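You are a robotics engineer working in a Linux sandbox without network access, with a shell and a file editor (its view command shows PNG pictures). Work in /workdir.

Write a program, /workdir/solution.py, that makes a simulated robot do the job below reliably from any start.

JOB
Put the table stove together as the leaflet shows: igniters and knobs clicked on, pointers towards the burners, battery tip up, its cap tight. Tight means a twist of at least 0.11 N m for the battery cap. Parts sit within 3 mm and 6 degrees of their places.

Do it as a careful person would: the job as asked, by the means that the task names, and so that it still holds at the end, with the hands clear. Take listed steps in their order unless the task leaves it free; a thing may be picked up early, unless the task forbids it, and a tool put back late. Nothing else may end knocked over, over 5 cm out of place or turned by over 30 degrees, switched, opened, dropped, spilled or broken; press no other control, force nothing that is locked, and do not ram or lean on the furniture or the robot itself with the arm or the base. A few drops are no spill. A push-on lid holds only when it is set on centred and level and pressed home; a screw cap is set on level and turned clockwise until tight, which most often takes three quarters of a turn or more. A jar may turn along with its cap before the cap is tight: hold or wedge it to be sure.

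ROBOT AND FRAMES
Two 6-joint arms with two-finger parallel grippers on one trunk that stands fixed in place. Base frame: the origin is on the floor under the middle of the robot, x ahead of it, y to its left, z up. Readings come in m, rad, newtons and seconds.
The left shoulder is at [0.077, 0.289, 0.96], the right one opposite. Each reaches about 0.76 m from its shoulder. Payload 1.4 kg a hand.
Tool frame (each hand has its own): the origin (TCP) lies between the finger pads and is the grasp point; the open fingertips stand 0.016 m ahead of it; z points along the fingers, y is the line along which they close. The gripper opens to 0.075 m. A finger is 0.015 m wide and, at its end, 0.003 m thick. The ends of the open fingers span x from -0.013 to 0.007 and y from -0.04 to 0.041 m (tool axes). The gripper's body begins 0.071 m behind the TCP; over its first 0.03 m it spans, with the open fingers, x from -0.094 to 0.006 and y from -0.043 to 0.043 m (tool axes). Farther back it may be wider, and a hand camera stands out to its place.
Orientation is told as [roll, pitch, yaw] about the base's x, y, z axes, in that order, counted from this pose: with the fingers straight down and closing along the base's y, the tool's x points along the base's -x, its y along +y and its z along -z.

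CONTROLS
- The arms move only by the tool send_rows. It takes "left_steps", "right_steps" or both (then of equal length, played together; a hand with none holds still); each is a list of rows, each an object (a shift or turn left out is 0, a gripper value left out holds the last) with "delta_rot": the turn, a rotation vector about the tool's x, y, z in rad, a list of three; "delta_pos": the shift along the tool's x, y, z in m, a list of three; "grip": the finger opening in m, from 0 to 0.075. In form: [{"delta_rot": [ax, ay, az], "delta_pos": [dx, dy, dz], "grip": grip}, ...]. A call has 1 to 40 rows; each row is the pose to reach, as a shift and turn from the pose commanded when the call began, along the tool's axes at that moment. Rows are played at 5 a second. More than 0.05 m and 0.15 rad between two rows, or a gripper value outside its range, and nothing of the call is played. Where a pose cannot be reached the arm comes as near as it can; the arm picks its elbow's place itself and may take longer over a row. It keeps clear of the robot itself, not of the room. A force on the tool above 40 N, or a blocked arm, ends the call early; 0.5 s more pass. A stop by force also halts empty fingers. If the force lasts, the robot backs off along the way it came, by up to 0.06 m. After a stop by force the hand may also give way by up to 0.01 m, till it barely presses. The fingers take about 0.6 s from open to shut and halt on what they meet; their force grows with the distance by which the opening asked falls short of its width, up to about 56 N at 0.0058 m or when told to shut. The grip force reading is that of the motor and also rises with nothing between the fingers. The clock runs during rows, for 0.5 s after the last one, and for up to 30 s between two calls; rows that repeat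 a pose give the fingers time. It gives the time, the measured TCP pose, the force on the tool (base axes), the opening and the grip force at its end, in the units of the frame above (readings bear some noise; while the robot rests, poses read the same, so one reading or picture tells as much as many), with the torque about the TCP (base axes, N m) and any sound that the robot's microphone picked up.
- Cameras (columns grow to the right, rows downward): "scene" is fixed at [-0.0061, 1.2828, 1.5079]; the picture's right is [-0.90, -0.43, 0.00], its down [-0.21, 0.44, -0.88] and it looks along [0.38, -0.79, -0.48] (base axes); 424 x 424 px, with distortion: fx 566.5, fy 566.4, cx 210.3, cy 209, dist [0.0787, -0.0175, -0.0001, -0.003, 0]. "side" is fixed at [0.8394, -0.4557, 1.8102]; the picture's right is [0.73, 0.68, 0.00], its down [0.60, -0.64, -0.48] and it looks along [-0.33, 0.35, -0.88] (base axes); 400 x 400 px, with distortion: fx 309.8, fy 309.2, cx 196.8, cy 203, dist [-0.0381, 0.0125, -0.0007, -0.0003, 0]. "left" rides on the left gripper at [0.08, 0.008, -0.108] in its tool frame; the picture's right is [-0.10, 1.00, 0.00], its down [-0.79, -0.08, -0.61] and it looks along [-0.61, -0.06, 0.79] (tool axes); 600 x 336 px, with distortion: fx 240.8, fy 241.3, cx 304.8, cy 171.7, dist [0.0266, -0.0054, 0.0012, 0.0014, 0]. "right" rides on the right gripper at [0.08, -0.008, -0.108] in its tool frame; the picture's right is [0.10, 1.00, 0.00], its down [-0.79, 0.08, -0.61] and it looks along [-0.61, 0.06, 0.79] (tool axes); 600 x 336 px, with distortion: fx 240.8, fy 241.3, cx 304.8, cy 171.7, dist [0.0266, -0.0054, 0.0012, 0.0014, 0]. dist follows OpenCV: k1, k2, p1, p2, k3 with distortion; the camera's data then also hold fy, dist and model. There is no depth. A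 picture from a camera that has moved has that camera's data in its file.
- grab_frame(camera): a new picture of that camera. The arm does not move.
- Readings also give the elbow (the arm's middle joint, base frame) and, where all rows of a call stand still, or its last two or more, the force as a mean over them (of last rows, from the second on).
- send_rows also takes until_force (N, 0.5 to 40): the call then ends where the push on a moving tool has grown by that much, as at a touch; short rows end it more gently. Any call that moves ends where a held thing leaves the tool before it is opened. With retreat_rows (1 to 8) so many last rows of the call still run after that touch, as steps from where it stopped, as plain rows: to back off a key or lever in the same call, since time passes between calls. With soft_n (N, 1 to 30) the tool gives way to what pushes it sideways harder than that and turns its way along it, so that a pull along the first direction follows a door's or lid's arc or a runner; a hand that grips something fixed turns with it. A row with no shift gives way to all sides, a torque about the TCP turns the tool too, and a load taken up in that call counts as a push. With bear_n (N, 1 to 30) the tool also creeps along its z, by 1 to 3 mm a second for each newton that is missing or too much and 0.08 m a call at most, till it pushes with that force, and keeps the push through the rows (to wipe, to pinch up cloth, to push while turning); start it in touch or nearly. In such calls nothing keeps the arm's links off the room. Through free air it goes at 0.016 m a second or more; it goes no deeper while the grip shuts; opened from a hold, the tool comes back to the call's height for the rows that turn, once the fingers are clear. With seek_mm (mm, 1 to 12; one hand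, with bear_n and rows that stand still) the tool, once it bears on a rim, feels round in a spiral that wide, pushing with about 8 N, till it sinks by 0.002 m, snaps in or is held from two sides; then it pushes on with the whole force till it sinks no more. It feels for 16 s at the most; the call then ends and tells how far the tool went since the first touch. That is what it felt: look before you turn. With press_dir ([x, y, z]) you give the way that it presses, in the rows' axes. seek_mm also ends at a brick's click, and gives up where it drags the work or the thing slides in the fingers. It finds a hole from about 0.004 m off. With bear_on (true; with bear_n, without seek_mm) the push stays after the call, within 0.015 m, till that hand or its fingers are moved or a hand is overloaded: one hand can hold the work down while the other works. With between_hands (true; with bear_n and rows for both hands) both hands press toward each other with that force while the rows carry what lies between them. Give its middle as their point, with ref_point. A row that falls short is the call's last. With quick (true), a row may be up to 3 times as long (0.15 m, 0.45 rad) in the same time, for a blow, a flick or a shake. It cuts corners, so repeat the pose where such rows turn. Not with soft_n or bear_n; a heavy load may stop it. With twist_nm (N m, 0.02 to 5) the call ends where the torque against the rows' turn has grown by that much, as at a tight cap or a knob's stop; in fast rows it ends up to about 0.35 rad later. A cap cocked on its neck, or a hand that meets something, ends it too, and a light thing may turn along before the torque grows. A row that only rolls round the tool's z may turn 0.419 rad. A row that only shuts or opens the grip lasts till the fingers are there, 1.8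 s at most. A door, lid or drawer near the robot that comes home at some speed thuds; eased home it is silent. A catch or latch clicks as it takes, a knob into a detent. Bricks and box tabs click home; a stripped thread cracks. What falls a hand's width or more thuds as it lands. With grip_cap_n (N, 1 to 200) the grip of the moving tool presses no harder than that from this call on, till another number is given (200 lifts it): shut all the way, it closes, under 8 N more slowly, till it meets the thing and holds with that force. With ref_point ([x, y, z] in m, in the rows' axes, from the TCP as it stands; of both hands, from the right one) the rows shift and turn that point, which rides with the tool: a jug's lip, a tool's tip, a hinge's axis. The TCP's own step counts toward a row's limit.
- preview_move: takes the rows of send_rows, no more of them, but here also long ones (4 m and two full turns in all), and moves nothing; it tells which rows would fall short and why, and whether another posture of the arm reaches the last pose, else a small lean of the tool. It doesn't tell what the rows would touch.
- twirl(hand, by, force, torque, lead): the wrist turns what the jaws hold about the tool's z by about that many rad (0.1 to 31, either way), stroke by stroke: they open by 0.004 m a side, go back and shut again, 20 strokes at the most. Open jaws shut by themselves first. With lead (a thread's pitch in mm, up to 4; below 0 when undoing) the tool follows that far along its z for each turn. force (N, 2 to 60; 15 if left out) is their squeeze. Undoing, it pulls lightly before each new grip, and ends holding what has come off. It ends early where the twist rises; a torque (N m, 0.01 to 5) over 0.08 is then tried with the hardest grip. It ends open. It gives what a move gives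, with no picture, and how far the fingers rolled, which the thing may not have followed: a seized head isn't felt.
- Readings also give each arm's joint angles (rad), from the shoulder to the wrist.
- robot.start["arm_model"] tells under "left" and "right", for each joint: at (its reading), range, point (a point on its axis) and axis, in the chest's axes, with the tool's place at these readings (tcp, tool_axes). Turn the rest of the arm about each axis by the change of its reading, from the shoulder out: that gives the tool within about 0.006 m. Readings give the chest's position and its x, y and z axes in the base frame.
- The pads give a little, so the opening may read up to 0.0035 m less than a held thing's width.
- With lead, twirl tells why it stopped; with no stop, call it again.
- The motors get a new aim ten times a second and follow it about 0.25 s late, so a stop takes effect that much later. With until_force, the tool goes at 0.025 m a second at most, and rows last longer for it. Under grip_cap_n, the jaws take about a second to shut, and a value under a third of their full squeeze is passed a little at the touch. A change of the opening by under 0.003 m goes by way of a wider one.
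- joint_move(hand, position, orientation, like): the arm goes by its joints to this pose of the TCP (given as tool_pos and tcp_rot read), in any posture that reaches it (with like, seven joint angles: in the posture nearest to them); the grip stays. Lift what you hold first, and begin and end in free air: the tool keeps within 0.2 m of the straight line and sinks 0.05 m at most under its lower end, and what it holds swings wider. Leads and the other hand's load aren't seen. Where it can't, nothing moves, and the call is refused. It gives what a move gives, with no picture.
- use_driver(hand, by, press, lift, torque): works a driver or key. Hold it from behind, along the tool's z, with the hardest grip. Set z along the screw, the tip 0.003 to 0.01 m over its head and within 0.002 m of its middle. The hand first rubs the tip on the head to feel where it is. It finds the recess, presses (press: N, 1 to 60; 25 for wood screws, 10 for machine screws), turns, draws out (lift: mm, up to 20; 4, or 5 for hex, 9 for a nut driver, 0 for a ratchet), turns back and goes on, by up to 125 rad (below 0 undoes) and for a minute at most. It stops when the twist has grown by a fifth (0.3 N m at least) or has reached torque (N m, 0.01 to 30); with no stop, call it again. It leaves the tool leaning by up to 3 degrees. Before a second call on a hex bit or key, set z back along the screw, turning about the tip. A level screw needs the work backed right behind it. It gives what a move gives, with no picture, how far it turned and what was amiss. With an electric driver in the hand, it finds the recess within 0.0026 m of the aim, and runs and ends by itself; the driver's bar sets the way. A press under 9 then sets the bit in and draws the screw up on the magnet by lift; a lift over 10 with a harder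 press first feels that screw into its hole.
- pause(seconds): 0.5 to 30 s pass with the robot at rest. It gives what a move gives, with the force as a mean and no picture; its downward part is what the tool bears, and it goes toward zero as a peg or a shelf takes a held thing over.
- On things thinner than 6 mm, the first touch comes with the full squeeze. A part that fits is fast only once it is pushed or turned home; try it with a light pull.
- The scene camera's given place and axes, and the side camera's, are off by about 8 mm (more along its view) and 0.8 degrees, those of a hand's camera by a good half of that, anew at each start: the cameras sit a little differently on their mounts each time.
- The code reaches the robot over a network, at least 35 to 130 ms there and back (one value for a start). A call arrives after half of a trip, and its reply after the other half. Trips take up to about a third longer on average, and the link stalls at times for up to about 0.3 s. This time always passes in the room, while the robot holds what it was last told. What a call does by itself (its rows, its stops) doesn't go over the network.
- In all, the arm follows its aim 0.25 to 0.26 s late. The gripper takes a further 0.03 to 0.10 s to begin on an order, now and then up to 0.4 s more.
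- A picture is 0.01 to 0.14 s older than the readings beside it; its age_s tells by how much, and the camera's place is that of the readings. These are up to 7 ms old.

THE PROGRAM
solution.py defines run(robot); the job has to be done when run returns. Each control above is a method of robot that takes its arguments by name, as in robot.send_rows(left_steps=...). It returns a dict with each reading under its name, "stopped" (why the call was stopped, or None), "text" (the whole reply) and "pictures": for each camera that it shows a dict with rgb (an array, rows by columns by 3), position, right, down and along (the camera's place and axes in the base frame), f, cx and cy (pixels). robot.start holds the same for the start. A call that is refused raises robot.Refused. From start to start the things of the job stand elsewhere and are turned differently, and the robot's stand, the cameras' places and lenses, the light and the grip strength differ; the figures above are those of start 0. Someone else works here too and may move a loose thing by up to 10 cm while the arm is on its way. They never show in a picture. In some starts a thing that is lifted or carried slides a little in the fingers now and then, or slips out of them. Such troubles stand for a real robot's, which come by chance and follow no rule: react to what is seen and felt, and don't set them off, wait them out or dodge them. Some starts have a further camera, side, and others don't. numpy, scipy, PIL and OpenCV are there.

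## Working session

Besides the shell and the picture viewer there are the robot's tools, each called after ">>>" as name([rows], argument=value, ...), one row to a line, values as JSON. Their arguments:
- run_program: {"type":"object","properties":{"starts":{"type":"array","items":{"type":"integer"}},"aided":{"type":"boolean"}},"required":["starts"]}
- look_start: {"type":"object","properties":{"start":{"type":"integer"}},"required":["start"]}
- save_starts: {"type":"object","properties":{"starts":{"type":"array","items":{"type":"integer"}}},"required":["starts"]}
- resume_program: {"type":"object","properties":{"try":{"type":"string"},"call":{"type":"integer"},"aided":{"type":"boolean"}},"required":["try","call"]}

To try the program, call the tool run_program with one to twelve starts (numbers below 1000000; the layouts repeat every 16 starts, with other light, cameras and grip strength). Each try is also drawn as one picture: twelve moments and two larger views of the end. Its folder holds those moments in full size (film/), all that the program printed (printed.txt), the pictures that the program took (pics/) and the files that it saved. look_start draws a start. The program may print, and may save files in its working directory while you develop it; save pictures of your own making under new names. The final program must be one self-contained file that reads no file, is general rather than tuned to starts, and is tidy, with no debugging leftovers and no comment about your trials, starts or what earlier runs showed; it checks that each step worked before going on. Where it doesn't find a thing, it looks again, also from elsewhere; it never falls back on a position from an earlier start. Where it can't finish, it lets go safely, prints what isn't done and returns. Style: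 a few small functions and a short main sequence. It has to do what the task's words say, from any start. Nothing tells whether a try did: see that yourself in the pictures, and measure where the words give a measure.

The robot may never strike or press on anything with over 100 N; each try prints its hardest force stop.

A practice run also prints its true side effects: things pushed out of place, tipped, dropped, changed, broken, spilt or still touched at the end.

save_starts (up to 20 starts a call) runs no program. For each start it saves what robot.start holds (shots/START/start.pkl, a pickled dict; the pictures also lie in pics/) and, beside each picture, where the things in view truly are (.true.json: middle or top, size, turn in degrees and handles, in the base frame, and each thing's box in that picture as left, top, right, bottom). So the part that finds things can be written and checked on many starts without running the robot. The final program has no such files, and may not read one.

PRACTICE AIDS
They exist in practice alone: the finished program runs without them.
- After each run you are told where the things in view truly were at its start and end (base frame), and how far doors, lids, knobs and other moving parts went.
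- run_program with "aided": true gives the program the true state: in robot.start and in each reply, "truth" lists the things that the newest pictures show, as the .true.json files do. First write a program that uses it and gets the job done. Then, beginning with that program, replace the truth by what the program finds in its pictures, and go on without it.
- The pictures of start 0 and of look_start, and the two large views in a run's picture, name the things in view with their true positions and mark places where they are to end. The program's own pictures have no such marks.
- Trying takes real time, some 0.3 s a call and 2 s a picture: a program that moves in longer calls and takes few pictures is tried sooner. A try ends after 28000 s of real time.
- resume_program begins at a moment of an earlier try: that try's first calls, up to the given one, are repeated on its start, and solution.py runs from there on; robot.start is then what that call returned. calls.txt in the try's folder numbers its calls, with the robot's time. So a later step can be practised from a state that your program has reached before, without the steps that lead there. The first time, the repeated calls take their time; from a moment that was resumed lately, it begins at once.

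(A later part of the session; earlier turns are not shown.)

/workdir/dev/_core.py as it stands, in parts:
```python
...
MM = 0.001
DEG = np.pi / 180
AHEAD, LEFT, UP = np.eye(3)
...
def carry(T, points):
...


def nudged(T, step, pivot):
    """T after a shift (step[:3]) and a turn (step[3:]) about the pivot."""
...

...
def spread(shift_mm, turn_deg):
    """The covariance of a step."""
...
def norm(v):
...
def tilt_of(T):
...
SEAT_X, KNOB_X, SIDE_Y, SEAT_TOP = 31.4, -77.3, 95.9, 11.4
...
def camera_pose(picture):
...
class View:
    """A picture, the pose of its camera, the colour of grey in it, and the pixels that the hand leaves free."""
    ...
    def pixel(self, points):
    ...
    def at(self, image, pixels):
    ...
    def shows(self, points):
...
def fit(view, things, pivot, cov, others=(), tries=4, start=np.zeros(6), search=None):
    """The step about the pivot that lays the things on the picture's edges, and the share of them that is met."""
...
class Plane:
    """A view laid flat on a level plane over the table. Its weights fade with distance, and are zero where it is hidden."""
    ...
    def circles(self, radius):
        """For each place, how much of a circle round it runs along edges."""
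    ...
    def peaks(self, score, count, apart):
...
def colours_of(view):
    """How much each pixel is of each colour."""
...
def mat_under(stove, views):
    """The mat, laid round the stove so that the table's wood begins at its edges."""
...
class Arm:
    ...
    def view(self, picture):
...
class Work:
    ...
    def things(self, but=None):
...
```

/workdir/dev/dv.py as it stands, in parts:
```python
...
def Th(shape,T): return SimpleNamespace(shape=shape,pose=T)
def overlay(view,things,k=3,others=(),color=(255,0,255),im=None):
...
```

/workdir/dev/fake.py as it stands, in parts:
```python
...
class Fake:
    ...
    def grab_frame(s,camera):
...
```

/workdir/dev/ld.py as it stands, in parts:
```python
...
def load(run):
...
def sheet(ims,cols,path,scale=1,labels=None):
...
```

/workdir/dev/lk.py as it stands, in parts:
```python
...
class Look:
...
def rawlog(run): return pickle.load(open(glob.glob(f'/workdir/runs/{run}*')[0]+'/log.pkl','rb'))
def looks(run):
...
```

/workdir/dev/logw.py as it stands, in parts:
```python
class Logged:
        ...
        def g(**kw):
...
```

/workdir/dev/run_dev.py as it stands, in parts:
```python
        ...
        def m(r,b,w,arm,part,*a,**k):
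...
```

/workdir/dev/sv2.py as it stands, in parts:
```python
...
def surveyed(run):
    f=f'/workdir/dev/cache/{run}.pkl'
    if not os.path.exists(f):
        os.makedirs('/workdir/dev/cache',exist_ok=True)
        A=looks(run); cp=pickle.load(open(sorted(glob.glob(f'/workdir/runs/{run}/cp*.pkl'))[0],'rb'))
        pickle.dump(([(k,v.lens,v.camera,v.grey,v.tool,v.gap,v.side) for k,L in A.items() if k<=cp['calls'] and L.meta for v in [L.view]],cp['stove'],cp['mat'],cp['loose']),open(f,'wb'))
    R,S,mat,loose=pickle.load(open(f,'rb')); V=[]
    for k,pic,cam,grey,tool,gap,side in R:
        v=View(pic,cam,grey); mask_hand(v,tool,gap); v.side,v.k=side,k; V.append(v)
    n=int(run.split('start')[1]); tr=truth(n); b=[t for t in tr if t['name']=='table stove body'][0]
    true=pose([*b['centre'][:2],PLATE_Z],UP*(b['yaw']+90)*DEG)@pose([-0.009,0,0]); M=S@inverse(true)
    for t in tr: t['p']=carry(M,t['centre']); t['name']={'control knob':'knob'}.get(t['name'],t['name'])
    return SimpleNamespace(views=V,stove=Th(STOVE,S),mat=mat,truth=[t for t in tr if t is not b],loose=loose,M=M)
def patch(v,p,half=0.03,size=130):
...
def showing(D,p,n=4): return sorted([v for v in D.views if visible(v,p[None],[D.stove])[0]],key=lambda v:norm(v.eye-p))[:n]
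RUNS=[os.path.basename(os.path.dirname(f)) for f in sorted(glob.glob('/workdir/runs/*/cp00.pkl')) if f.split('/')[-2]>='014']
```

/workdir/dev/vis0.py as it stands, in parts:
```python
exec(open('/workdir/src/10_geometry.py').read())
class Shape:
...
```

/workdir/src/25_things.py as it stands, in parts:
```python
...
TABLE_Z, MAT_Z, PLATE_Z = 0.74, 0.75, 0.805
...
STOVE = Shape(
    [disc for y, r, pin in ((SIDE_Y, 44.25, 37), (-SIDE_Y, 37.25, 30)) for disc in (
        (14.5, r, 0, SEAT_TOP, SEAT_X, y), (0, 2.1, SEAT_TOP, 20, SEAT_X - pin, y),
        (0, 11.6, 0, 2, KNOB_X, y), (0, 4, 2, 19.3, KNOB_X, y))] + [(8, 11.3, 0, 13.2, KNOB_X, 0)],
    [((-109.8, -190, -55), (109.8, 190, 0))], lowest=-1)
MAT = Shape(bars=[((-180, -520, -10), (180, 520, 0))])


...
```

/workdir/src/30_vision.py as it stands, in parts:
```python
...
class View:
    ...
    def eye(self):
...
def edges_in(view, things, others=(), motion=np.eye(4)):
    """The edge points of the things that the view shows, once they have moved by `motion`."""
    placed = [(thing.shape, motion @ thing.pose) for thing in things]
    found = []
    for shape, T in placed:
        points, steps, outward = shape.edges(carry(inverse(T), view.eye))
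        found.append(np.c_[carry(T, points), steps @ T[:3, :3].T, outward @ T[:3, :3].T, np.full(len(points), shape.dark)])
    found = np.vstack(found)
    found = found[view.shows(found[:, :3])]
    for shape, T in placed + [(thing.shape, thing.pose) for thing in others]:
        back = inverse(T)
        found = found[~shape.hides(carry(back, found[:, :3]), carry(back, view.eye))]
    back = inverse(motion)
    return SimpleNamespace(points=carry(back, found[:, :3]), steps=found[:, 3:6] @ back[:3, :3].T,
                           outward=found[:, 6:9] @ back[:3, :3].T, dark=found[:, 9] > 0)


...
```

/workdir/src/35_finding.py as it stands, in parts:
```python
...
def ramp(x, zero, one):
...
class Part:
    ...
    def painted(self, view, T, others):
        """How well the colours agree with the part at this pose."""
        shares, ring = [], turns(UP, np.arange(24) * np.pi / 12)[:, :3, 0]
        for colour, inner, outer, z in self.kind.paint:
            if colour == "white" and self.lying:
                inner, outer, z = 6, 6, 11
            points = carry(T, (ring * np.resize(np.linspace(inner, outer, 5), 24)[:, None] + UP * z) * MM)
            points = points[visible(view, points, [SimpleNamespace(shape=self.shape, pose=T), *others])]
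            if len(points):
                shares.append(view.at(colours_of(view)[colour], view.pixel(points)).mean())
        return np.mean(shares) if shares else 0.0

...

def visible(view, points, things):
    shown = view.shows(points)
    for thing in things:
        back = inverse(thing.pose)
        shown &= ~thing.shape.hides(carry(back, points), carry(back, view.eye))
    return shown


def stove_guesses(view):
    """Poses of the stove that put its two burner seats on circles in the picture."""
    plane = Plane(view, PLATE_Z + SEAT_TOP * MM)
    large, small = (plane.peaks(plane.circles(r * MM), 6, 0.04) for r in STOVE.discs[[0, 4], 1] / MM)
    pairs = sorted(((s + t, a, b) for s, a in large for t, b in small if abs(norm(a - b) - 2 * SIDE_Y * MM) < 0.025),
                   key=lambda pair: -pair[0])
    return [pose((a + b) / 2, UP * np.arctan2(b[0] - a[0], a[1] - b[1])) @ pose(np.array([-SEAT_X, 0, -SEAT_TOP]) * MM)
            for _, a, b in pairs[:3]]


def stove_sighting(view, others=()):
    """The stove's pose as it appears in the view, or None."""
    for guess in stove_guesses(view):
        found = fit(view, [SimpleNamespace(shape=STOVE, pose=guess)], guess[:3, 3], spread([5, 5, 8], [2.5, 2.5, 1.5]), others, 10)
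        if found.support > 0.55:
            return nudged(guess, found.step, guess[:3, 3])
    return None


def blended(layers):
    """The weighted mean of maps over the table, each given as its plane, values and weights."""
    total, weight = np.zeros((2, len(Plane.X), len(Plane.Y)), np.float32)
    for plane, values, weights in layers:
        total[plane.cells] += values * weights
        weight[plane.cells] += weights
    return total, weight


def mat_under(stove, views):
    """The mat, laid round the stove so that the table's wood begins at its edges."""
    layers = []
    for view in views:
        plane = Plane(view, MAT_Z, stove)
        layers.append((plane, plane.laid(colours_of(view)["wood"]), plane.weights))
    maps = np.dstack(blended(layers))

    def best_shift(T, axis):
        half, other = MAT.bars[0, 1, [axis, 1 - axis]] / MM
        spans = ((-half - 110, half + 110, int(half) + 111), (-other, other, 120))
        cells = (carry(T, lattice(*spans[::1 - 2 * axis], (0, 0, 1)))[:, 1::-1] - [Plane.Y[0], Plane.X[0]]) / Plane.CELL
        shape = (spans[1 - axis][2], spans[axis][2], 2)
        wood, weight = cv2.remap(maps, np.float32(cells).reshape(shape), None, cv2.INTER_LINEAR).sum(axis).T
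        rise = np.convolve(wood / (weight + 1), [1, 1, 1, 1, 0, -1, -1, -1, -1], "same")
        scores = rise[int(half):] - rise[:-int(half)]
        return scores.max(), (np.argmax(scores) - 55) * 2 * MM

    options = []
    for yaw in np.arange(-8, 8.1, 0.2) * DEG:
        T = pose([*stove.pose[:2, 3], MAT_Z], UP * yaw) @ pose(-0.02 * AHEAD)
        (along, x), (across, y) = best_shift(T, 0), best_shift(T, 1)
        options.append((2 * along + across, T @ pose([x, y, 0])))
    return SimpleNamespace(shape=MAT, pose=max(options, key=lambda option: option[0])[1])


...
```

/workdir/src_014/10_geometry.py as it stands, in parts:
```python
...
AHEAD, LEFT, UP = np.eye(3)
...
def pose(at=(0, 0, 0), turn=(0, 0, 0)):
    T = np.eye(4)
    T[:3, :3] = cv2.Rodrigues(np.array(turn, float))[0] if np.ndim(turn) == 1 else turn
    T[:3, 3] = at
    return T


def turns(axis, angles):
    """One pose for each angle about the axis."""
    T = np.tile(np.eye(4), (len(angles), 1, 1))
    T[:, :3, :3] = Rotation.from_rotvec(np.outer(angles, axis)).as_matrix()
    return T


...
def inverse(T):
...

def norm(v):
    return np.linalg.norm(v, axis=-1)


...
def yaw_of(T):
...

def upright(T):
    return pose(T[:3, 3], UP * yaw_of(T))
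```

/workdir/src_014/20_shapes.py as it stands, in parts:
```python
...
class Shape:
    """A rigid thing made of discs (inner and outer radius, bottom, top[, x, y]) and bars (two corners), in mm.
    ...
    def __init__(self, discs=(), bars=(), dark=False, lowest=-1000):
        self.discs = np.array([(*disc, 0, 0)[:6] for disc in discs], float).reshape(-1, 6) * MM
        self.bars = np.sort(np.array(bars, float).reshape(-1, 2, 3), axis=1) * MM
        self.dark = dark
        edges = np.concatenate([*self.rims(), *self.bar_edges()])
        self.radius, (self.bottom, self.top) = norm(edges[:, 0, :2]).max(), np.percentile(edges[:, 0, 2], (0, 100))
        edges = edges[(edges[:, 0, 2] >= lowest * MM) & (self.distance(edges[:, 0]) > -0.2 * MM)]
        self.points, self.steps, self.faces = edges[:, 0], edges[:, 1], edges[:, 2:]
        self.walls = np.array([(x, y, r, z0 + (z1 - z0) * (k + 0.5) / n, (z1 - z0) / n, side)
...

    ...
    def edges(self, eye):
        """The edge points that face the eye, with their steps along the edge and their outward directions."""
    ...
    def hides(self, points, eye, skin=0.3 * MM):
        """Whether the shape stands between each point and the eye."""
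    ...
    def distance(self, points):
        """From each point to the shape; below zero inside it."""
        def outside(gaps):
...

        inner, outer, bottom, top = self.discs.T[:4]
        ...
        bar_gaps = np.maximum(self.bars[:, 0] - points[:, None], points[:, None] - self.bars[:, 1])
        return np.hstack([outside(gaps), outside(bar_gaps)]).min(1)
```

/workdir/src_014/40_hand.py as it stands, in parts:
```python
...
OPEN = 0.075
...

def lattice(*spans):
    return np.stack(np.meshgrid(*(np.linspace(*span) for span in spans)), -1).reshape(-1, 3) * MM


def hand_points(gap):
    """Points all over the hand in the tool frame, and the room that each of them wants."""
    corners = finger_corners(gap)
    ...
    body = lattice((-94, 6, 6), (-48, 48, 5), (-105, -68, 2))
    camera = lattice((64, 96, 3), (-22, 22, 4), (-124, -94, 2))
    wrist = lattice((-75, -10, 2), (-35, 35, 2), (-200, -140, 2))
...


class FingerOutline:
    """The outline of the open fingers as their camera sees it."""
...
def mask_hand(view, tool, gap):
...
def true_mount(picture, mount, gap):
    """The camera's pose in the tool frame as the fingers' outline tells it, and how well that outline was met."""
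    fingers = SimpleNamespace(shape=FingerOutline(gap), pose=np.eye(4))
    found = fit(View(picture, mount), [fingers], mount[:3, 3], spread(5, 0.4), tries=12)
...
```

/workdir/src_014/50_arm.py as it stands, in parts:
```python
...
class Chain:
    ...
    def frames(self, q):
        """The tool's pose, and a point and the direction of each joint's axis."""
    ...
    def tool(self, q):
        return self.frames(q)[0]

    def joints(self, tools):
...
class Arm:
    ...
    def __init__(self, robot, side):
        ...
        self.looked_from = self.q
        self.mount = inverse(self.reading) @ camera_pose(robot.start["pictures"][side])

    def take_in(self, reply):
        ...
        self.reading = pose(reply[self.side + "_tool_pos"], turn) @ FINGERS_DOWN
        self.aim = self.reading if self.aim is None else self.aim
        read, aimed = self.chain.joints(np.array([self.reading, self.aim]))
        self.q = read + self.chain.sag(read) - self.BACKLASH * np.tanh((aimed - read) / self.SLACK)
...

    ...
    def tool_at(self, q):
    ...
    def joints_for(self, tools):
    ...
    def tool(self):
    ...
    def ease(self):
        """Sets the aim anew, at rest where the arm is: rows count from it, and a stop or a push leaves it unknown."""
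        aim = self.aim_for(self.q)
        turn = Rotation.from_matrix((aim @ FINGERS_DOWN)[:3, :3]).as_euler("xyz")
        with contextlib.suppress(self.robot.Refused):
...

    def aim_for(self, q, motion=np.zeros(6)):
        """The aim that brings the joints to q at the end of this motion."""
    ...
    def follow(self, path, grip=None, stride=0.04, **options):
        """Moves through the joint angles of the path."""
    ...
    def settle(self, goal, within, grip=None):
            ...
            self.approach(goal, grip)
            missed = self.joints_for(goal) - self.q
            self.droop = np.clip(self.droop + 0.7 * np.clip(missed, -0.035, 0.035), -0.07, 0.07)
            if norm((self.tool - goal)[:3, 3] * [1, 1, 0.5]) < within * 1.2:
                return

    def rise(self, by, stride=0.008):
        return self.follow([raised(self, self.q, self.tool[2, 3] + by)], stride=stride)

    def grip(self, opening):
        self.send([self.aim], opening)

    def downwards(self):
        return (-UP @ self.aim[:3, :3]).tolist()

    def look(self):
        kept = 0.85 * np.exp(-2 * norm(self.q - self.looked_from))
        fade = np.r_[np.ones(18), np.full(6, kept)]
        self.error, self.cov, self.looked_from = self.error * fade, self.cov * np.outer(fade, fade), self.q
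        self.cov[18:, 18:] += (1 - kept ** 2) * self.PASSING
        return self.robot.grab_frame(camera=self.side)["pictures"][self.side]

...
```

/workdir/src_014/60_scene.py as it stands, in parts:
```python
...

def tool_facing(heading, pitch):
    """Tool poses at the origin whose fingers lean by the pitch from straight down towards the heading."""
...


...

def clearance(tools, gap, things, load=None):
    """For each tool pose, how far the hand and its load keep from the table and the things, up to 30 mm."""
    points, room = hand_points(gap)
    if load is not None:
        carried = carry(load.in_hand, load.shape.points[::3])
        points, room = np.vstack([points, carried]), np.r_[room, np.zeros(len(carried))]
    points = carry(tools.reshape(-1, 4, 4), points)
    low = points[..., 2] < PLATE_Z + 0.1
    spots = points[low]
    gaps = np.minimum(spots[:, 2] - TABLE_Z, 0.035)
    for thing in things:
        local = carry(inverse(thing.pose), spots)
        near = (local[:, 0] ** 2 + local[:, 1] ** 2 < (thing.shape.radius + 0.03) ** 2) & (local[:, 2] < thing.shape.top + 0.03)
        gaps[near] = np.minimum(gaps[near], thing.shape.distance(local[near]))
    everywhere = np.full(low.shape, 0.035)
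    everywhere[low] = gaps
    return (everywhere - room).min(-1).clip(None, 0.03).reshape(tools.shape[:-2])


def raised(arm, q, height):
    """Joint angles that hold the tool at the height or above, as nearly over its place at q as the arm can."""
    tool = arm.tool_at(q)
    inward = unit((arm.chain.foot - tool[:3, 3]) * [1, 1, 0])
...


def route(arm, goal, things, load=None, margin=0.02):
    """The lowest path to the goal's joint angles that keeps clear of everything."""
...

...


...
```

View /workdir/v/a.png

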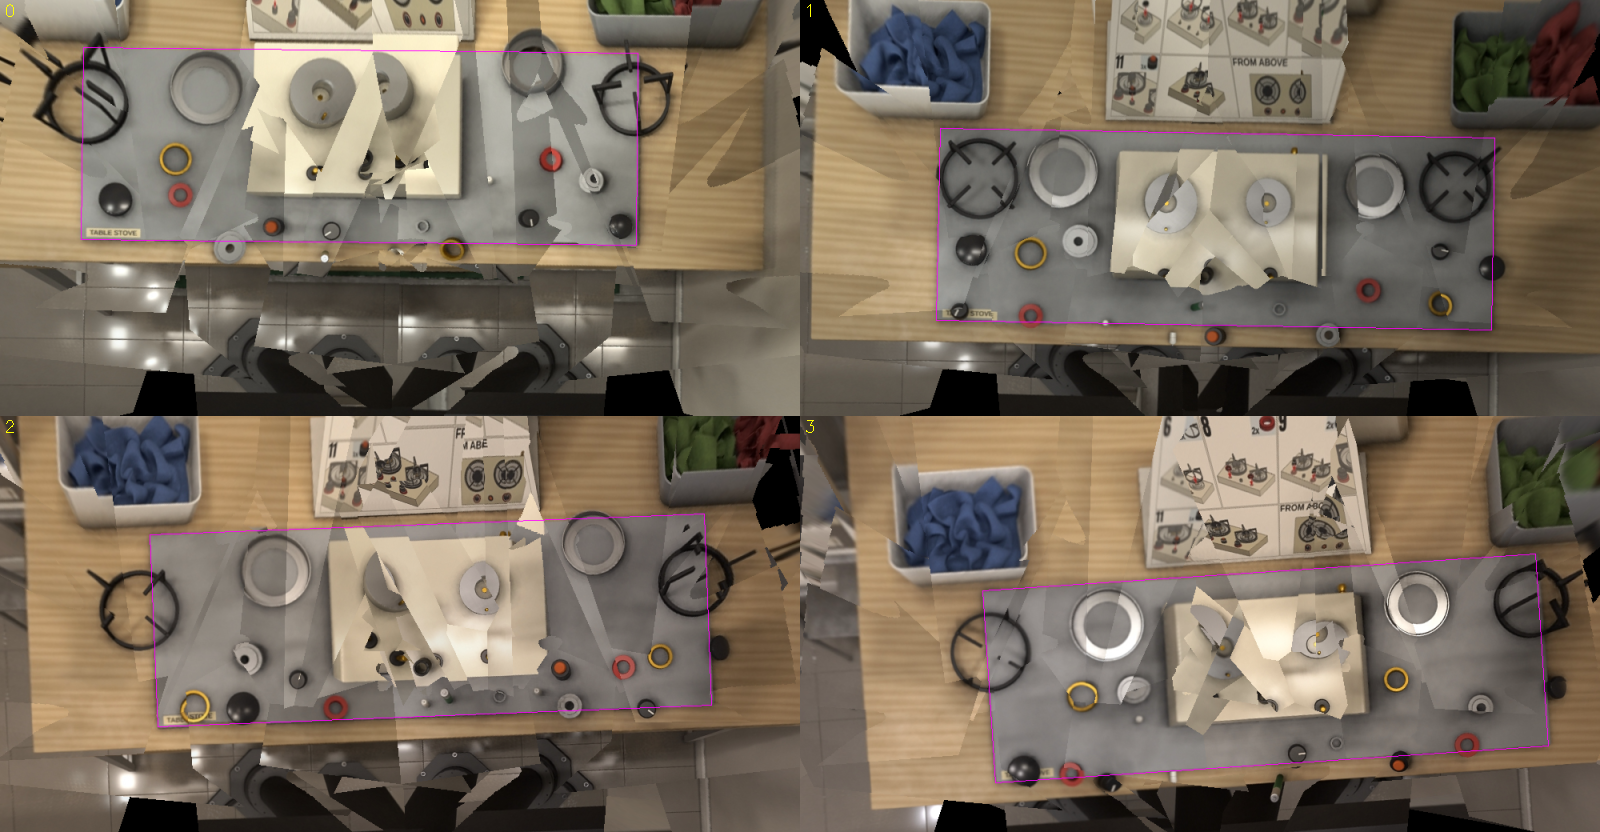

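```bash
cd /workdir; cat >> dev/sv2.py <<'E'
SECOND={0:(.515,-.229),1:(.539,-.17),2:(.275,.176),4:(.455,.162),6:(.266,.061),7:(.361,-.262),8:(.375,.34),13:(.254,-.164),10:(.2,.05),5:(.385,-.09),3:(.325,-.36)}
def igniters(D,r):
    L=int(r[-4:])%16
    return [t['p'] for t in D.truth if 'igniter' in t['name']]+([np.array([*SECOND[L],.761])] if L in SECOND else [])
E
cat > dev/t_ig.py <<'E'
from mos import *
ims=[];lab=[]
for r in RUNS:
    D=surveyed(r); A=looks(r); tr=open(f'runs/{r}/trace.txt').read().split('\n')
    k2=[int(l.split()[0]) for l in tr if ' == 2 ' in l][0]; k4=[int(l.split()[0]) for l in tr if ' == 4 ' in l][0]
    for p in igniters(D,r):
        near=[]
        for k,L in A.items():
            if k2<k<k4 and L.meta and 0.14<norm(L.meta[1][:3,3]-p)<0.19 and len(near)<2 and L.view.shows(p[None])[0]: near.append(L.view)
        V=(showing(D,p,3)+[None]*3)[:3]+(near+[None]*2)[:2]
        for v in V: ims.append(np.zeros((104,104,3),np.uint8) if v is None else patch(v,p,0.028,104)); lab.append('' if v is None else '%d %.0f'%(int(r[-4:])%16,100*norm(v.eye-p)))
sheet(ims,15,'v/a.png',1,lab)
E
python dev/t_ig.py
```

```text
(no output)
```

View /workdir/v/a.png

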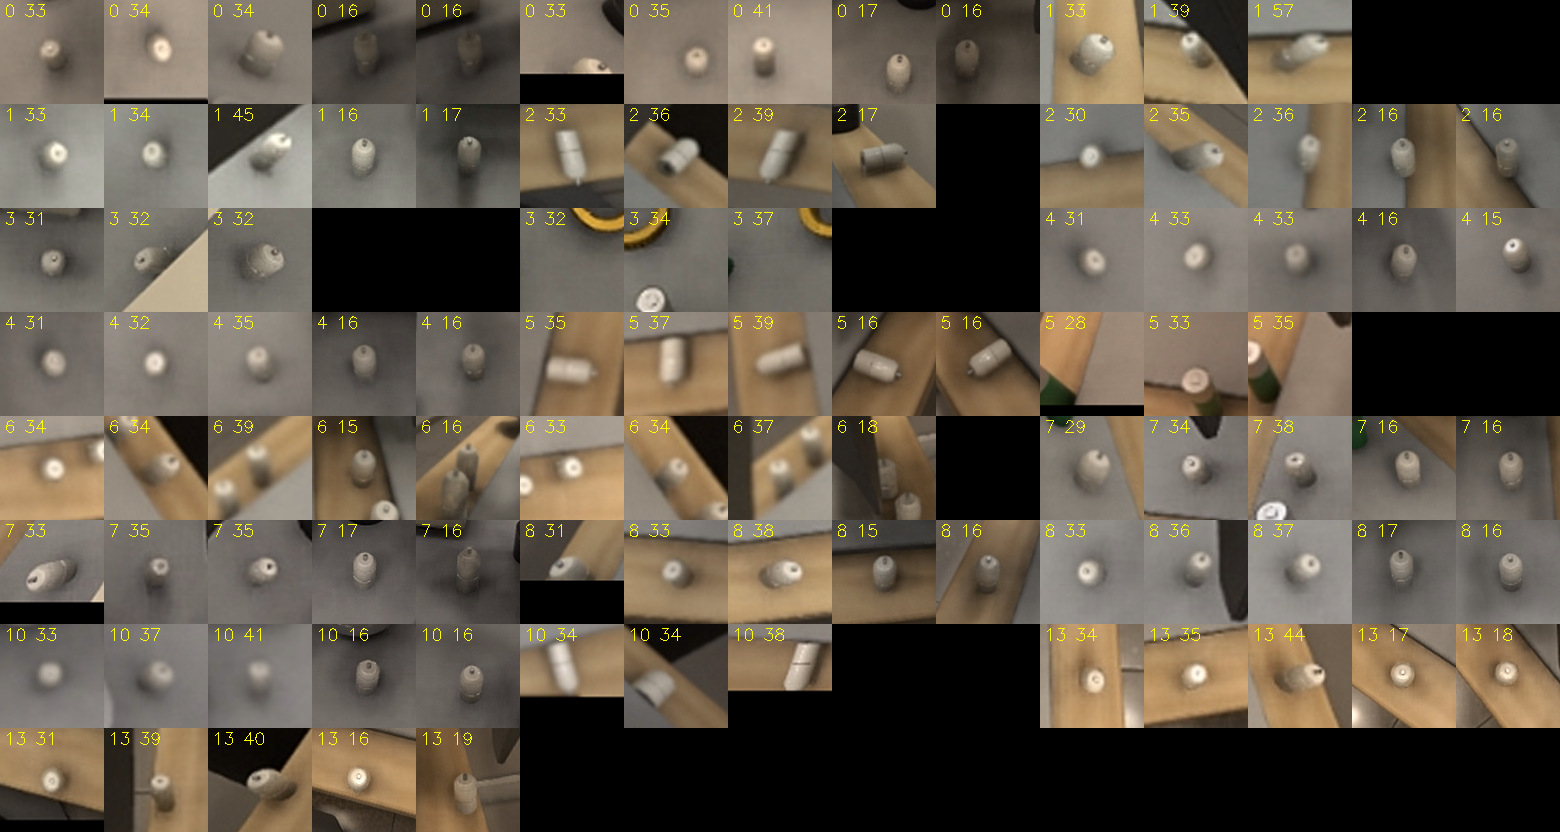

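```bash
cd /workdir; cat > dev/t_lf.py <<'E'
from mos import *
def board(x0,lean,half,h,y0=0): return [(x0,y0-half,-10),(x0,y0+half,-10),(x0+h*np.sin(lean*DEG),y0+half,-10+h*np.cos(lean*DEG)),(x0+h*np.sin(lean*DEG),y0-half,-10+h*np.cos(lean*DEG))]
ims=[]
for r in (RUNS[2],RUNS[4]):
    D=surveyed(r); m=mat_under(D.stove,D.views); p=carry(m.pose,[0.24,0,0.03])
    V=[v for v in D.views if v.shows(p[None])[0]]; V=[V[i] for i in np.linspace(0,len(V)-1,2).astype(int)]
    st=rawlog(r)[0][2]['pictures']['scene']; sv=View({**st,'rgb':cv2.imdecode(st['rgb'],1)},D.M@camera_pose(st))
    for v in V+[sv]:
        im=v.rgb.copy()
        for P in (board(205,float(sys.argv[1]),190,float(sys.argv[2])),[(205,420,-10),(205,620,-10),(205,620,90),(205,420,90)],[(205,-420,-10),(205,-620,-10),(205,-620,90),(205,-420,90)]):
            P=np.array(P,float); P=np.vstack([np.linspace(a,b,20) for a,b in zip(P,np.roll(P,-1,0))]); P=carry(m.pose,P*MM); P=P[(P-v.eye)@v.camera[:3,2]>.05]
            for u in v.pixel(P): cv2.circle(im,tuple(np.int32(u)),1,(255,0,255),-1)
        ims.append(im[::-1,::-1] if v is not sv else cv2.resize(im[40:278],(600,336)))
sheet(ims,3,'v/a.png',1)
E
python dev/t_lf.py 45 260
```

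```text
(no output)
```

View /workdir/v/a.png

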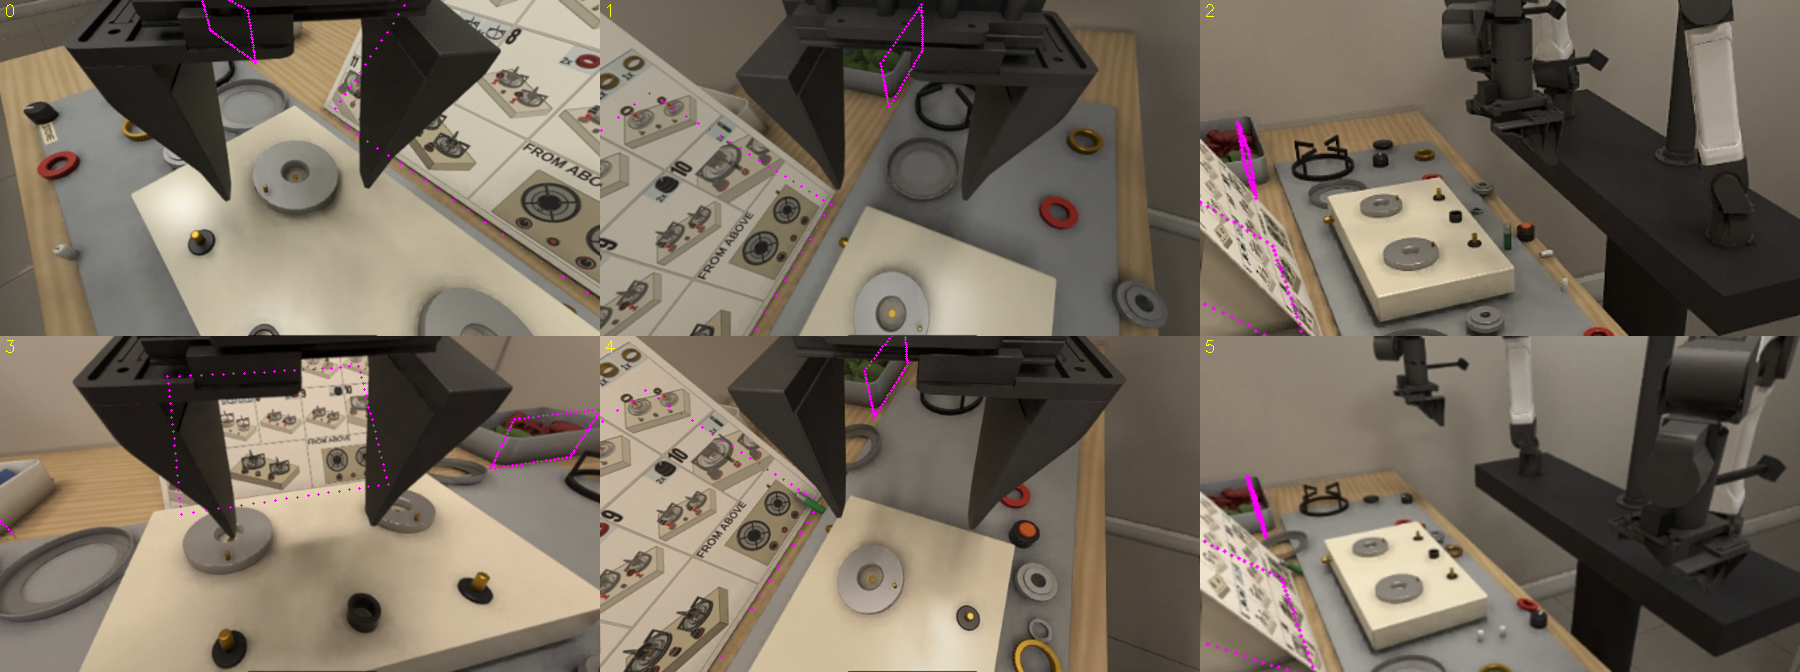

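```bash
cd /workdir; cat > dev/t_lf2.py <<'E'
from mos import *
from scipy.optimize import differential_evolution
for r in (RUNS[2],RUNS[4],RUNS[6],RUNS[9]):
    D=surveyed(r); m=mat_under(D.stove,D.views)
    W=[(v,cv2.GaussianBlur(colours_of(v)['wood'],(0,0),1.5)) for v in D.views]
    def cost(p):
        x0,lean,yl,yr=p; s=0;n=0
        h=np.linspace(5,200,30); edge=lambda y,h:np.c_[x0+h*np.sin(lean*DEG),y+0*h,-10+h*np.cos(lean*DEG)]*MM
        y=np.linspace(-180,180,30)
        for A,B in ((edge(yl-3,h),edge(yl+3,h)),(edge(yr+3,h),edge(yr-3,h)),(edge(y,0*y+3),edge(y,0*y-3))):
            A,B=carry(m.pose,A),carry(m.pose,B)
            for v,w in W:
                ok=v.shows(A)&v.shows(B); s+=(v.at(w,v.pixel(B[ok]))-v.at(w,v.pixel(A[ok]))).sum()
        return -s
    o=differential_evolution(cost,[(190,225),(15,55),(180,230),(-230,-180)],popsize=8,maxiter=18,seed=0,polish=False); print(r,o.x,o.fun)
E
python dev/t_lf2.py
```

```text
014_start1010 [ 207.97   27.29  211.99 -212.58] -216.66549682617188
014_start1012 [ 208.64   28.26  211.97 -211.81] -209.35888671875
014_start1014 [ 207.93   26.7   211.25 -212.32] -249.53262329101562
014_start1018 [ 207.39   27.52  213.13 -212.16] -214.90892028808594
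```

```bash
cd /workdir
python - <<'E'
def edit(f,*pairs):
    s=open(f).read()
    for a,b in pairs:
        if isinstance(a,tuple):
            i=s.index(a[0]); j=s.index(a[1],i) if a[1] else len(s); s=s[:i]+b+s[j:]
        else:
            assert s.count(a)==1,(f,a,s.count(a)); s=s.replace(a,b)
    open(f,'w').write(s)
import inspect
open('dev/ed.py','w').write('''def edit(f,*pairs):
    """pairs: (old,new) or ((start,end),new): replaces from start up to (not including) end"""
    f='/workdir/'+f; s=open(f).read()
    for a,b in pairs:
        if isinstance(a,tuple):
            assert s.count(a[0])==1,(f,a,s.count(a[0])); i=s.index(a[0]); j=s.index(a[1],i+1) if a[1] else len(s); s=s[:i]+b+s[j:]
        else:
            assert s.count(a)==1,(f,a,s.count(a)); s=s.replace(a,b)
    open(f,'w').write(s)
''')
E
cat > /tmp/e1.py <<'E'
import sys; sys.path.insert(0,'/workdir/dev')
from ed import edit
edit('src/10_geometry.py',
(('    T = np.tile(np.eye(4), (len(angles)','    return T\n\n\ndef rotvec'),'''    T = np.tile(np.eye(4), (*np.shape(angles), 1, 1))
    T[..., :3, :3] = Rotation.from_rotvec(np.multiply.outer(angles, axis)).as_matrix()
'''),
('''def norm(v):''','''def lattice(*spans):
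    """Points over a box; each span gives its two ends in mm, and a count."""
    return np.stack(np.meshgrid(*(np.linspace(*span) for span in spans)), -1).reshape(-1, 3) * MM


def norm(v):'''),
(('\n\ndef upright(T):',None),'\n\n'))
edit('src/20_shapes.py',
('''        self.radius, (self.bottom, self.top) = norm(edges[:, 0, :2]).max(), np.percentile(edges[:, 0, 2], (0, 100))
''','''        self.box = np.percentile(edges[:, 0], (0, 100), axis=0)
        self.radius, self.top = norm(edges[:, 0, :2]).max(), self.box[1, 2]
'''),
('''        return np.hstack([outside(gaps), outside(bar_gaps)]).min(1)
''','''        return np.hstack([outside(gaps), outside(bar_gaps)]).min(1)


def placed(shape, T=np.eye(4)):
    """A thing: a shape at a pose."""
    return SimpleNamespace(shape=shape, pose=T)
'''))
edit('src/25_things.py',
('''MAT = Shape(bars=[((-180, -520, -10), (180, 520, 0))])
''','''# In the mat's frame: the table and two bins at its back, and the leaflet that leans back between them.
MAT = Shape(bars=[((-180, -520, -10), (180, 520, 0))])
TABLE = Shape(bars=[((-250, -800, -60), (500, 800, -10)), ((205, 420, -10), (400, 700, 85)), ((205, -700, -10), (400, -420, 85))])
BOARD, BOARD_POSE = Shape(bars=[((0, -212, 0), (30, 212, 300))]), pose([0.208, 0, -0.01], LEFT * 27.5 * DEG)
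'''))
edit('src/30_vision.py',
("    placed = [(thing.shape","    moved = [(thing.shape"),("    for shape, T in placed:","    for shape, T in moved:"),("in placed + [","in moved + ["))
edit('src/40_hand.py',
(('def lattice(*spans)','def hand_points'),''),
('lattice((64, 96, 3), (-22, 22, 4), (-124, -94, 2))','lattice((66, 92, 3), (-20, 20, 3), (-132, -98, 2))'),
('SimpleNamespace(shape=FingerOutline(gap), pose=np.eye(4))','placed(FingerOutline(gap))'))
edit('src/50_arm.py',
('''        return self.frames(q)[0]
''','''        """The tool's pose for one set of joint angles, or for a stack of them."""
        T = np.eye(4)
        for point, axis, angles in zip(self.points, self.axes, (q - self.zero).T):
            T = T @ pose(point) @ turns(axis, angles) @ pose(-point)
        return T @ self.tip
'''),
('''        aim = self.aim_for(self.q)
        turn''','''        aim = self.reading
        turn'''),
(('    def rise(self','    def grip'),'''    def rise(self, by, stride=0.008):
        """Goes up by that much; where a load holds the arm down, it learns by how much."""
        goal = raised(self, self.q, self.tool[2, 3] + by)
        for _ in range(2):
            self.follow([goal], stride=stride)
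            if self.tool_at(goal)[2, 3] - self.tool[2, 3] < 0.008:
                return
            self.learn(goal)

    def learn(self, goal):
        self.droop = np.clip(self.droop + 0.7 * np.clip(goal - self.q, -0.04, 0.04), -0.07, 0.07)

'''),
('''            missed = self.joints_for(goal) - self.q
            self.droop = np.clip(self.droop + 0.7 * np.clip(missed, -0.035, 0.035), -0.07, 0.07)
''','''            self.learn(self.joints_for(goal))
'''))
edit('src/60_scene.py',
(('STAND = ','def tool_facing'),'''# The robot's own body, where the arms' readings have it.
BODY = placed(Shape([(0, 68, 860, 1020, 54, y) for y in (-300, 300)], [((-200, -435, 796), (165, 435, 864))]))


'''),
(('def clearance(','def raised'),'''def clearance(tools, gap, things, load=None):
    """For each tool pose, how far the hand and its load keep from the things, up to 50 mm."""
    points, room = hand_points(gap)
    if load is not None:
        carried = carry(load.in_hand, load.shape.points[::3])
        points, room = np.vstack([points, carried]), np.r_[room, np.zeros(len(carried))]
    gaps = np.full((len(tools), len(points)), 0.055)
    for thing in things:
        shape, local = thing.shape, inverse(thing.pose) @ tools
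        close = np.flatnonzero(norm(local[:, :3, 3] - local[:, :3, 3].clip(*shape.box)) < 0.25)
        spots = carry(local[close], points)
        rows, columns = np.nonzero(((spots > shape.box[0] - 0.05) & (spots < shape.box[1] + 0.05)).all(-1))
        gaps[close[rows], columns] = np.minimum(gaps[close[rows], columns], shape.distance(spots[rows, columns]))
    return (gaps - room).min(-1).clip(None, 0.05)


def clearance_at(arm, joints, gap, things, load=None):
    """The same for a stack of joint angles, with the robot's body among the things."""
    return np.minimum(clearance(arm.tool_at(joints), gap, things, load), clearance(arm.chain.tool(joints), gap, [BODY], load))


'''),
(('def route(',None),'''def route(arm, goal, things, load=None):
    """The lowest path to the goal's joint angles that keeps clear of everything."""
    def slack(path):
        joints = np.vstack([np.linspace(a, b, int(norm(b - a) / 0.04) + 2) for a, b in zip([arm.q, *path], path)])
        places, gaps = arm.tool_at(joints)[:, :3, 3], clearance_at(arm, joints, arm.gap, things, load)
        wanted = [gaps[i] - 0.001 + 0.25 * norm(places - places[i]) for i in (0, -1)]
        return (gaps - np.minimum(np.minimum(*wanted), 0.04 if load else 0.025)).min()

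    ends, tried = arm.tool_at(np.array([arm.q, goal]))[:, :3, 3], []
    level = max(ends[:, 2].max(), PLATE_Z + 0.04 if norm(ends[0] - ends[1]) > 0.12 else 0)
    for lift in (None, 0, 0.02, 0.04, 0.07, 0.1, 0.14, 0.18)[int(ends[:, 2].min() < level - 0.04):]:
        path = [goal] if lift is None else [raised(arm, arm.q, level + lift), raised(arm, goal, level + lift), goal]
        tried.append((slack(path), path))
        if tried[-1][0] >= 0:
            break
    return max(tried, key=lambda entry: entry[0])[1]


def stations(arm, target, distance, things, headings, pitches):
    """Joint angles from which the camera has the target in the free part of its picture, and which of them are usable.

    The headings are counted from the arm's own; they and the pitches are in degrees.
    """
    away = target - arm.chain.foot
    tools = tool_facing(np.arctan2(away[1], away[0]) + headings * DEG, pitches * DEG)
    tools[:, :3, 3] = target - tools[:, :3, :3] @ (arm.mount[:3, 3] + distance * np.array([-0.36, 0, 0.93]))
    joints = arm.joints_for(tools)
    usable = arm.chain.room(joints) > 0.08
    usable[usable] = clearance_at(arm, joints[usable], OPEN, things) > 0.02
    return joints, usable


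def vantage(arm, target, distance, things, heading, pitch):
    """Joint angles for a look at the target from about that distance, heading and pitch; or None."""
    headings, pitches, best = np.arange(-90, 91, 15), np.arange(-25, 46, 5), (np.inf, None)
    for farther in (0, 0.04, 0.09):
        joints, usable = stations(arm, target, distance + farther, things, headings, pitches)
        cost = (abs(pitches - pitch)[:, None] + 0.25 * abs(headings - heading)).ravel() + 400 * farther
        eyes = (arm.tool_at(joints) @ arm.mount)[:, :3, 3]
        for thing in things:
            cost += 60 * thing.shape.hides(carry(inverse(thing.pose), eyes), carry(inverse(thing.pose), target))
        cost[~usable] = np.inf
        best = min(best, (cost.min(), joints[np.argmin(cost)]), key=lambda option: option[0])
    return best[1]


def covering_views(arms, places, things, rng):
    """For each arm, joint angles for looks that between them show each of the places a few times from near."""
    options, shares = [], []
    for arm in arms:
        blank = arm.view(arm.picture, OPEN)
        for target in rng.permutation(places)[:70]:
            joints, usable = stations(arm, target, rng.uniform(0.25, 0.3), things, rng.uniform(-90, 90, 3), rng.uniform(-25, 40, 4))
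            for q in joints[usable]:
                camera = arm.tool_at(q) @ arm.mount
                shown = blank.shows(carry(blank.camera @ inverse(camera), places)) & in_sight(camera[:3, 3], places, things[:1])
                options.append((arm, q))
                shares.append(shown * ramp(norm(places - camera[:3, 3]), 0.45, 0.27))
    shares, wanted, chosen = np.array(shares), np.ones(len(places)), []
    while len(chosen) < 24 and (shares @ wanted).max() > 0.004 * len(places):
        best = np.argmax(shares @ wanted)
        chosen.append(options[best])
        wanted, shares[best] = wanted * (1 - 0.7 * shares[best]), 0
    return sorted(chosen, key=lambda option: (option[0].side, option[1][0]))


'''))
edit('src/50_arm.py',
('''        self.mount = inverse(self.reading) @ camera_pose(robot.start["pictures"][side])
''','''        self.picture = robot.start["pictures"][side]
        self.mount, _ = true_mount(self.picture, inverse(self.reading) @ camera_pose(self.picture), self.gap)
'''),
(('        return self.robot.grab_frame',None),'''        self.picture = self.robot.grab_frame(camera=self.side)["pictures"][self.side]
        return self.view(self.picture)

    def view(self, picture, gap=None):
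        view = View(picture, self.tool @ self.mount, self.grey)
        mask_hand(view, self.tool, self.gap if gap is None else gap)
        return view


'''))
edit('src/35_finding.py',
(('def visible(','def stove_guesses'),'''def in_sight(eye, points, things):
    """Whether none of the things stands between the eye and each point."""
    clear = np.ones(len(points), bool)
    for thing in things:
        back = inverse(thing.pose)
        clear &= ~thing.shape.hides(carry(back, points), carry(back, eye))
    return clear


def visible(view, points, things):
    return view.shows(points) & in_sight(view.eye, points, things)


'''),
('SimpleNamespace(shape=self.shape, pose=T)','placed(self.shape, T)'),
('return SimpleNamespace(shape=MAT, pose=max(options, key=lambda option: option[0])[1])','return placed(MAT, max(options, key=lambda option: option[0])[1])'))
E
python /tmp/e1.py; grep -n "bottom\b" src/[3-9]*.py | head; grep -n "upright" src/*.py; python - <<'E'
import sys; sys.path.insert(0,'/workdir/dev')
from lk import *
A=looks('014_start1020'); print(len(A))
ims=[]
for k,L in list(A.items())[:6]:
    v=L.view; g=stove_guesses(v); print(k,v.eye,[ (G[:3,3],round(yaw_of(G)/DEG)) for G in g]); ims.append(overlay(v,[Th(STOVE,G) for G in g[:1]],1)[::-1,::-1])
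sheet(ims,3,'v/a.png',1)
E
```

```text
5
5 [0.36 0.09 1.06] [(array([ 0.46, -0.08,  0.8 ]), -10), (array([0.57, 0.07, 0.8 ]), 157), (array([ 0.53, -0.1 ,  0.8 ]), 32)]
7 [0.32 0.1  1.07] [(array([0.56, 0.08, 0.8 ]), 165), (array([ 0.46, -0.08,  0.8 ]), -11), (array([ 0.53, -0.1 ,  0.8 ]), 30)]
9 [0.41 0.11 1.02] [(array([ 0.47, -0.08,  0.8 ]), -9), (array([ 0.54, -0.09,  0.8 ]), -49), (array([ 0.58, -0.13,  0.8 ]), 132)]
11 [0.37 0.18 1.07] [(array([ 0.46, -0.09,  0.8 ]), -9), (array([ 0.51, -0.08,  0.8 ]), 175), (array([0.65, 0.25, 0.8 ]), 139)]
13 [0.36 0.02 1.02] [(array([ 0.47, -0.08,  0.8 ]), -10), (array([ 0.5 , -0.29,  0.8 ]), 171), (array([ 0.53, -0.08,  0.8 ]), -44)]
```

View /workdir/v/a.png

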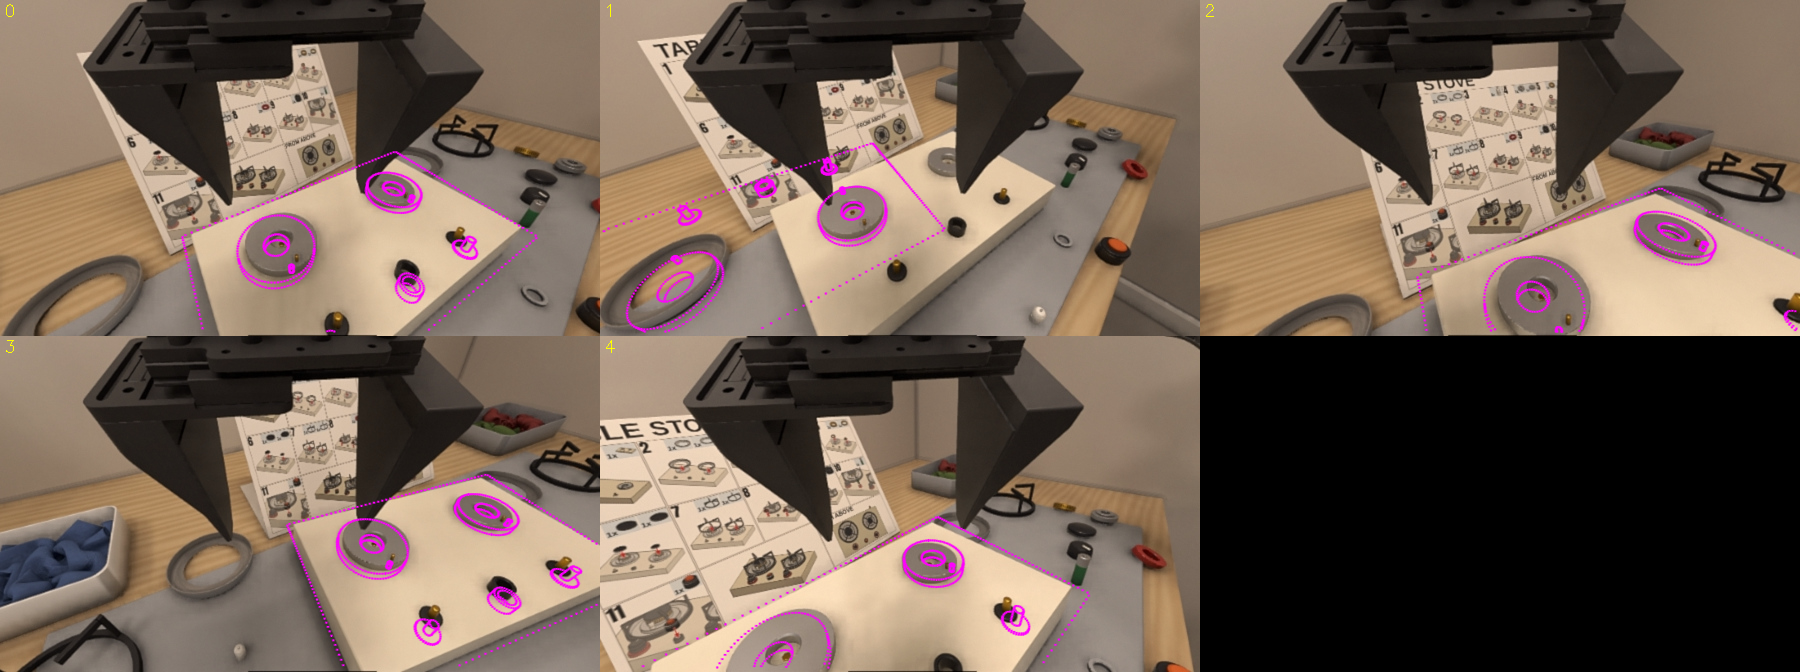

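```bash
cd /workdir; cat > /tmp/e2.py <<'E'
import sys; sys.path.insert(0,'/workdir/dev')
from ed import edit
edit('src/35_finding.py',
(('def stove_guesses','def blended'),'''def stove_guesses(view):
    """Poses of the stove that put its two burner seats on circles in the picture."""
    plane, apart = Plane(view, PLATE_Z + SEAT_TOP * MM), 2 * SIDE_Y * MM
    large, small = (plane.peaks(plane.circles(r), 7, 0.04) for r in STOVE.discs[[0, 4], 1])
    pairs = sorted(((s + t, a, b) for s, a in large for t, b in small if abs(norm(a - b) - apart) < 0.035), key=lambda pair: -pair[0])
    return [pose(view.eye + ((a + b) / 2 - view.eye) * apart / norm(a - b), UP * np.arctan2(b[0] - a[0], a[1] - b[1]))
            @ pose(np.array([-SEAT_X, 0, -SEAT_TOP]) * MM) for _, a, b in pairs[:4]]


def stove_sighting(view):
    """The stove's pose as it appears in the view, or None."""
    for seen in stove_guesses(view):
        for needed in (0.15, 0.25, 0.6):
            pivot = carry(seen, [SEAT_X * MM, 0, 0])
            found = fit(view, [placed(STOVE, seen)], pivot, spread([3, 3, 5], [3, 3.5, 1.2]), tries=12)
            seen = nudged(seen, found.step, pivot)
            if found.support < needed:
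                break
        else:
            return seen
    return None


'''))
E
python /tmp/e2.py; python - <<'E'
import sys; sys.path.insert(0,'/workdir/dev')
from lk import *
for r in sorted(glob.glob('runs/014*'))+['runs/006_start25','runs/006_start27','runs/006_start16']:
    r=r[5:]; A=looks(r) if r>'014' else {i:Look(list(x[2]['pictures'].values())[0]) for i,x in enumerate(rawlog(r)) if x[0]=='grab_frame'}; o=[]; t=time.time()
    ks=list(A)[:5] if '1020' in r else [k for k in A if A[k].meta is None][:3] if r>'014' else list(A)[:2]
    for k in ks:
        v=A[k].view; s=stove_sighting(v); o.append('None' if s is None else '%s t%.1f y%.0f'%(np.round(s[:3,3]*1e3),tilt_of(s)/DEG,yaw_of(s)/DEG))
    print(r[-4:],o,'%.0fs'%(time.time()-t))
E
```

```text
1008 ['[552.  34. 804.] t3.4 y-0', '[553.  36. 802.] t3.6 y-0', '[553.  36. 805.] t2.9 y-0'] 1s
1009 ['[620.  65. 808.] t1.0 y-1', '[616.  74. 797.] t2.0 y-2'] 1s
1010 ['[457. -32. 813.] t2.2 y-1', '[467. -19. 799.] t1.3 y0', '[466. -16. 797.] t1.7 y1'] 2s
1011 ['[454.  32. 805.] t3.2 y1', '[456.  31. 815.] t1.6 y3'] 1s
1012 ['[511. -78. 818.] t2.1 y-1', '[522. -69. 807.] t1.0 y2'] 1s
1013 ['[570. -36. 814.] t3.3 y-2', '[564. -21. 817.] t1.6 y-3'] 1s
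1014 ['[478.  16. 800.] t2.4 y-1', '[468.  31. 803.] t0.4 y1'] 1s
1015 ['[515. -59. 796.] t3.2 y3', '[525. -62. 800.] t1.7 y2'] 1s
1016 ['[514.  21. 806.] t1.7 y-2', '[510.  23. 802.] t3.1 y4'] 1s
1018 ['[ 426. -128.  795.] t0.5 y4', 'None', 'None'] 2s
1020 ['[475. -98. 795.] t3.7 y-8', '[473. -96. 793.] t3.8 y-9', '[475. -99. 795.] t3.7 y-8', '[ 467. -102.  795.] t3.9 y-9', '[482. -95. 795.] t3.3 y-8'] 2s
1021 ['None', '[464.  68. 801.] t2.3 y4', '[467.  74. 799.] t3.1 y-4'] 2s
rt25 ['[568.  19. 812.] t2.9 y4', '[571.  20. 814.] t2.9 y4'] 1s
rt27 ['None', '[636. -89. 819.] t3.4 y176'] 2s
rt16 ['[559.  37. 800.] t2.9 y-1', '[560.  36. 804.] t2.7 y-1'] 1s
```

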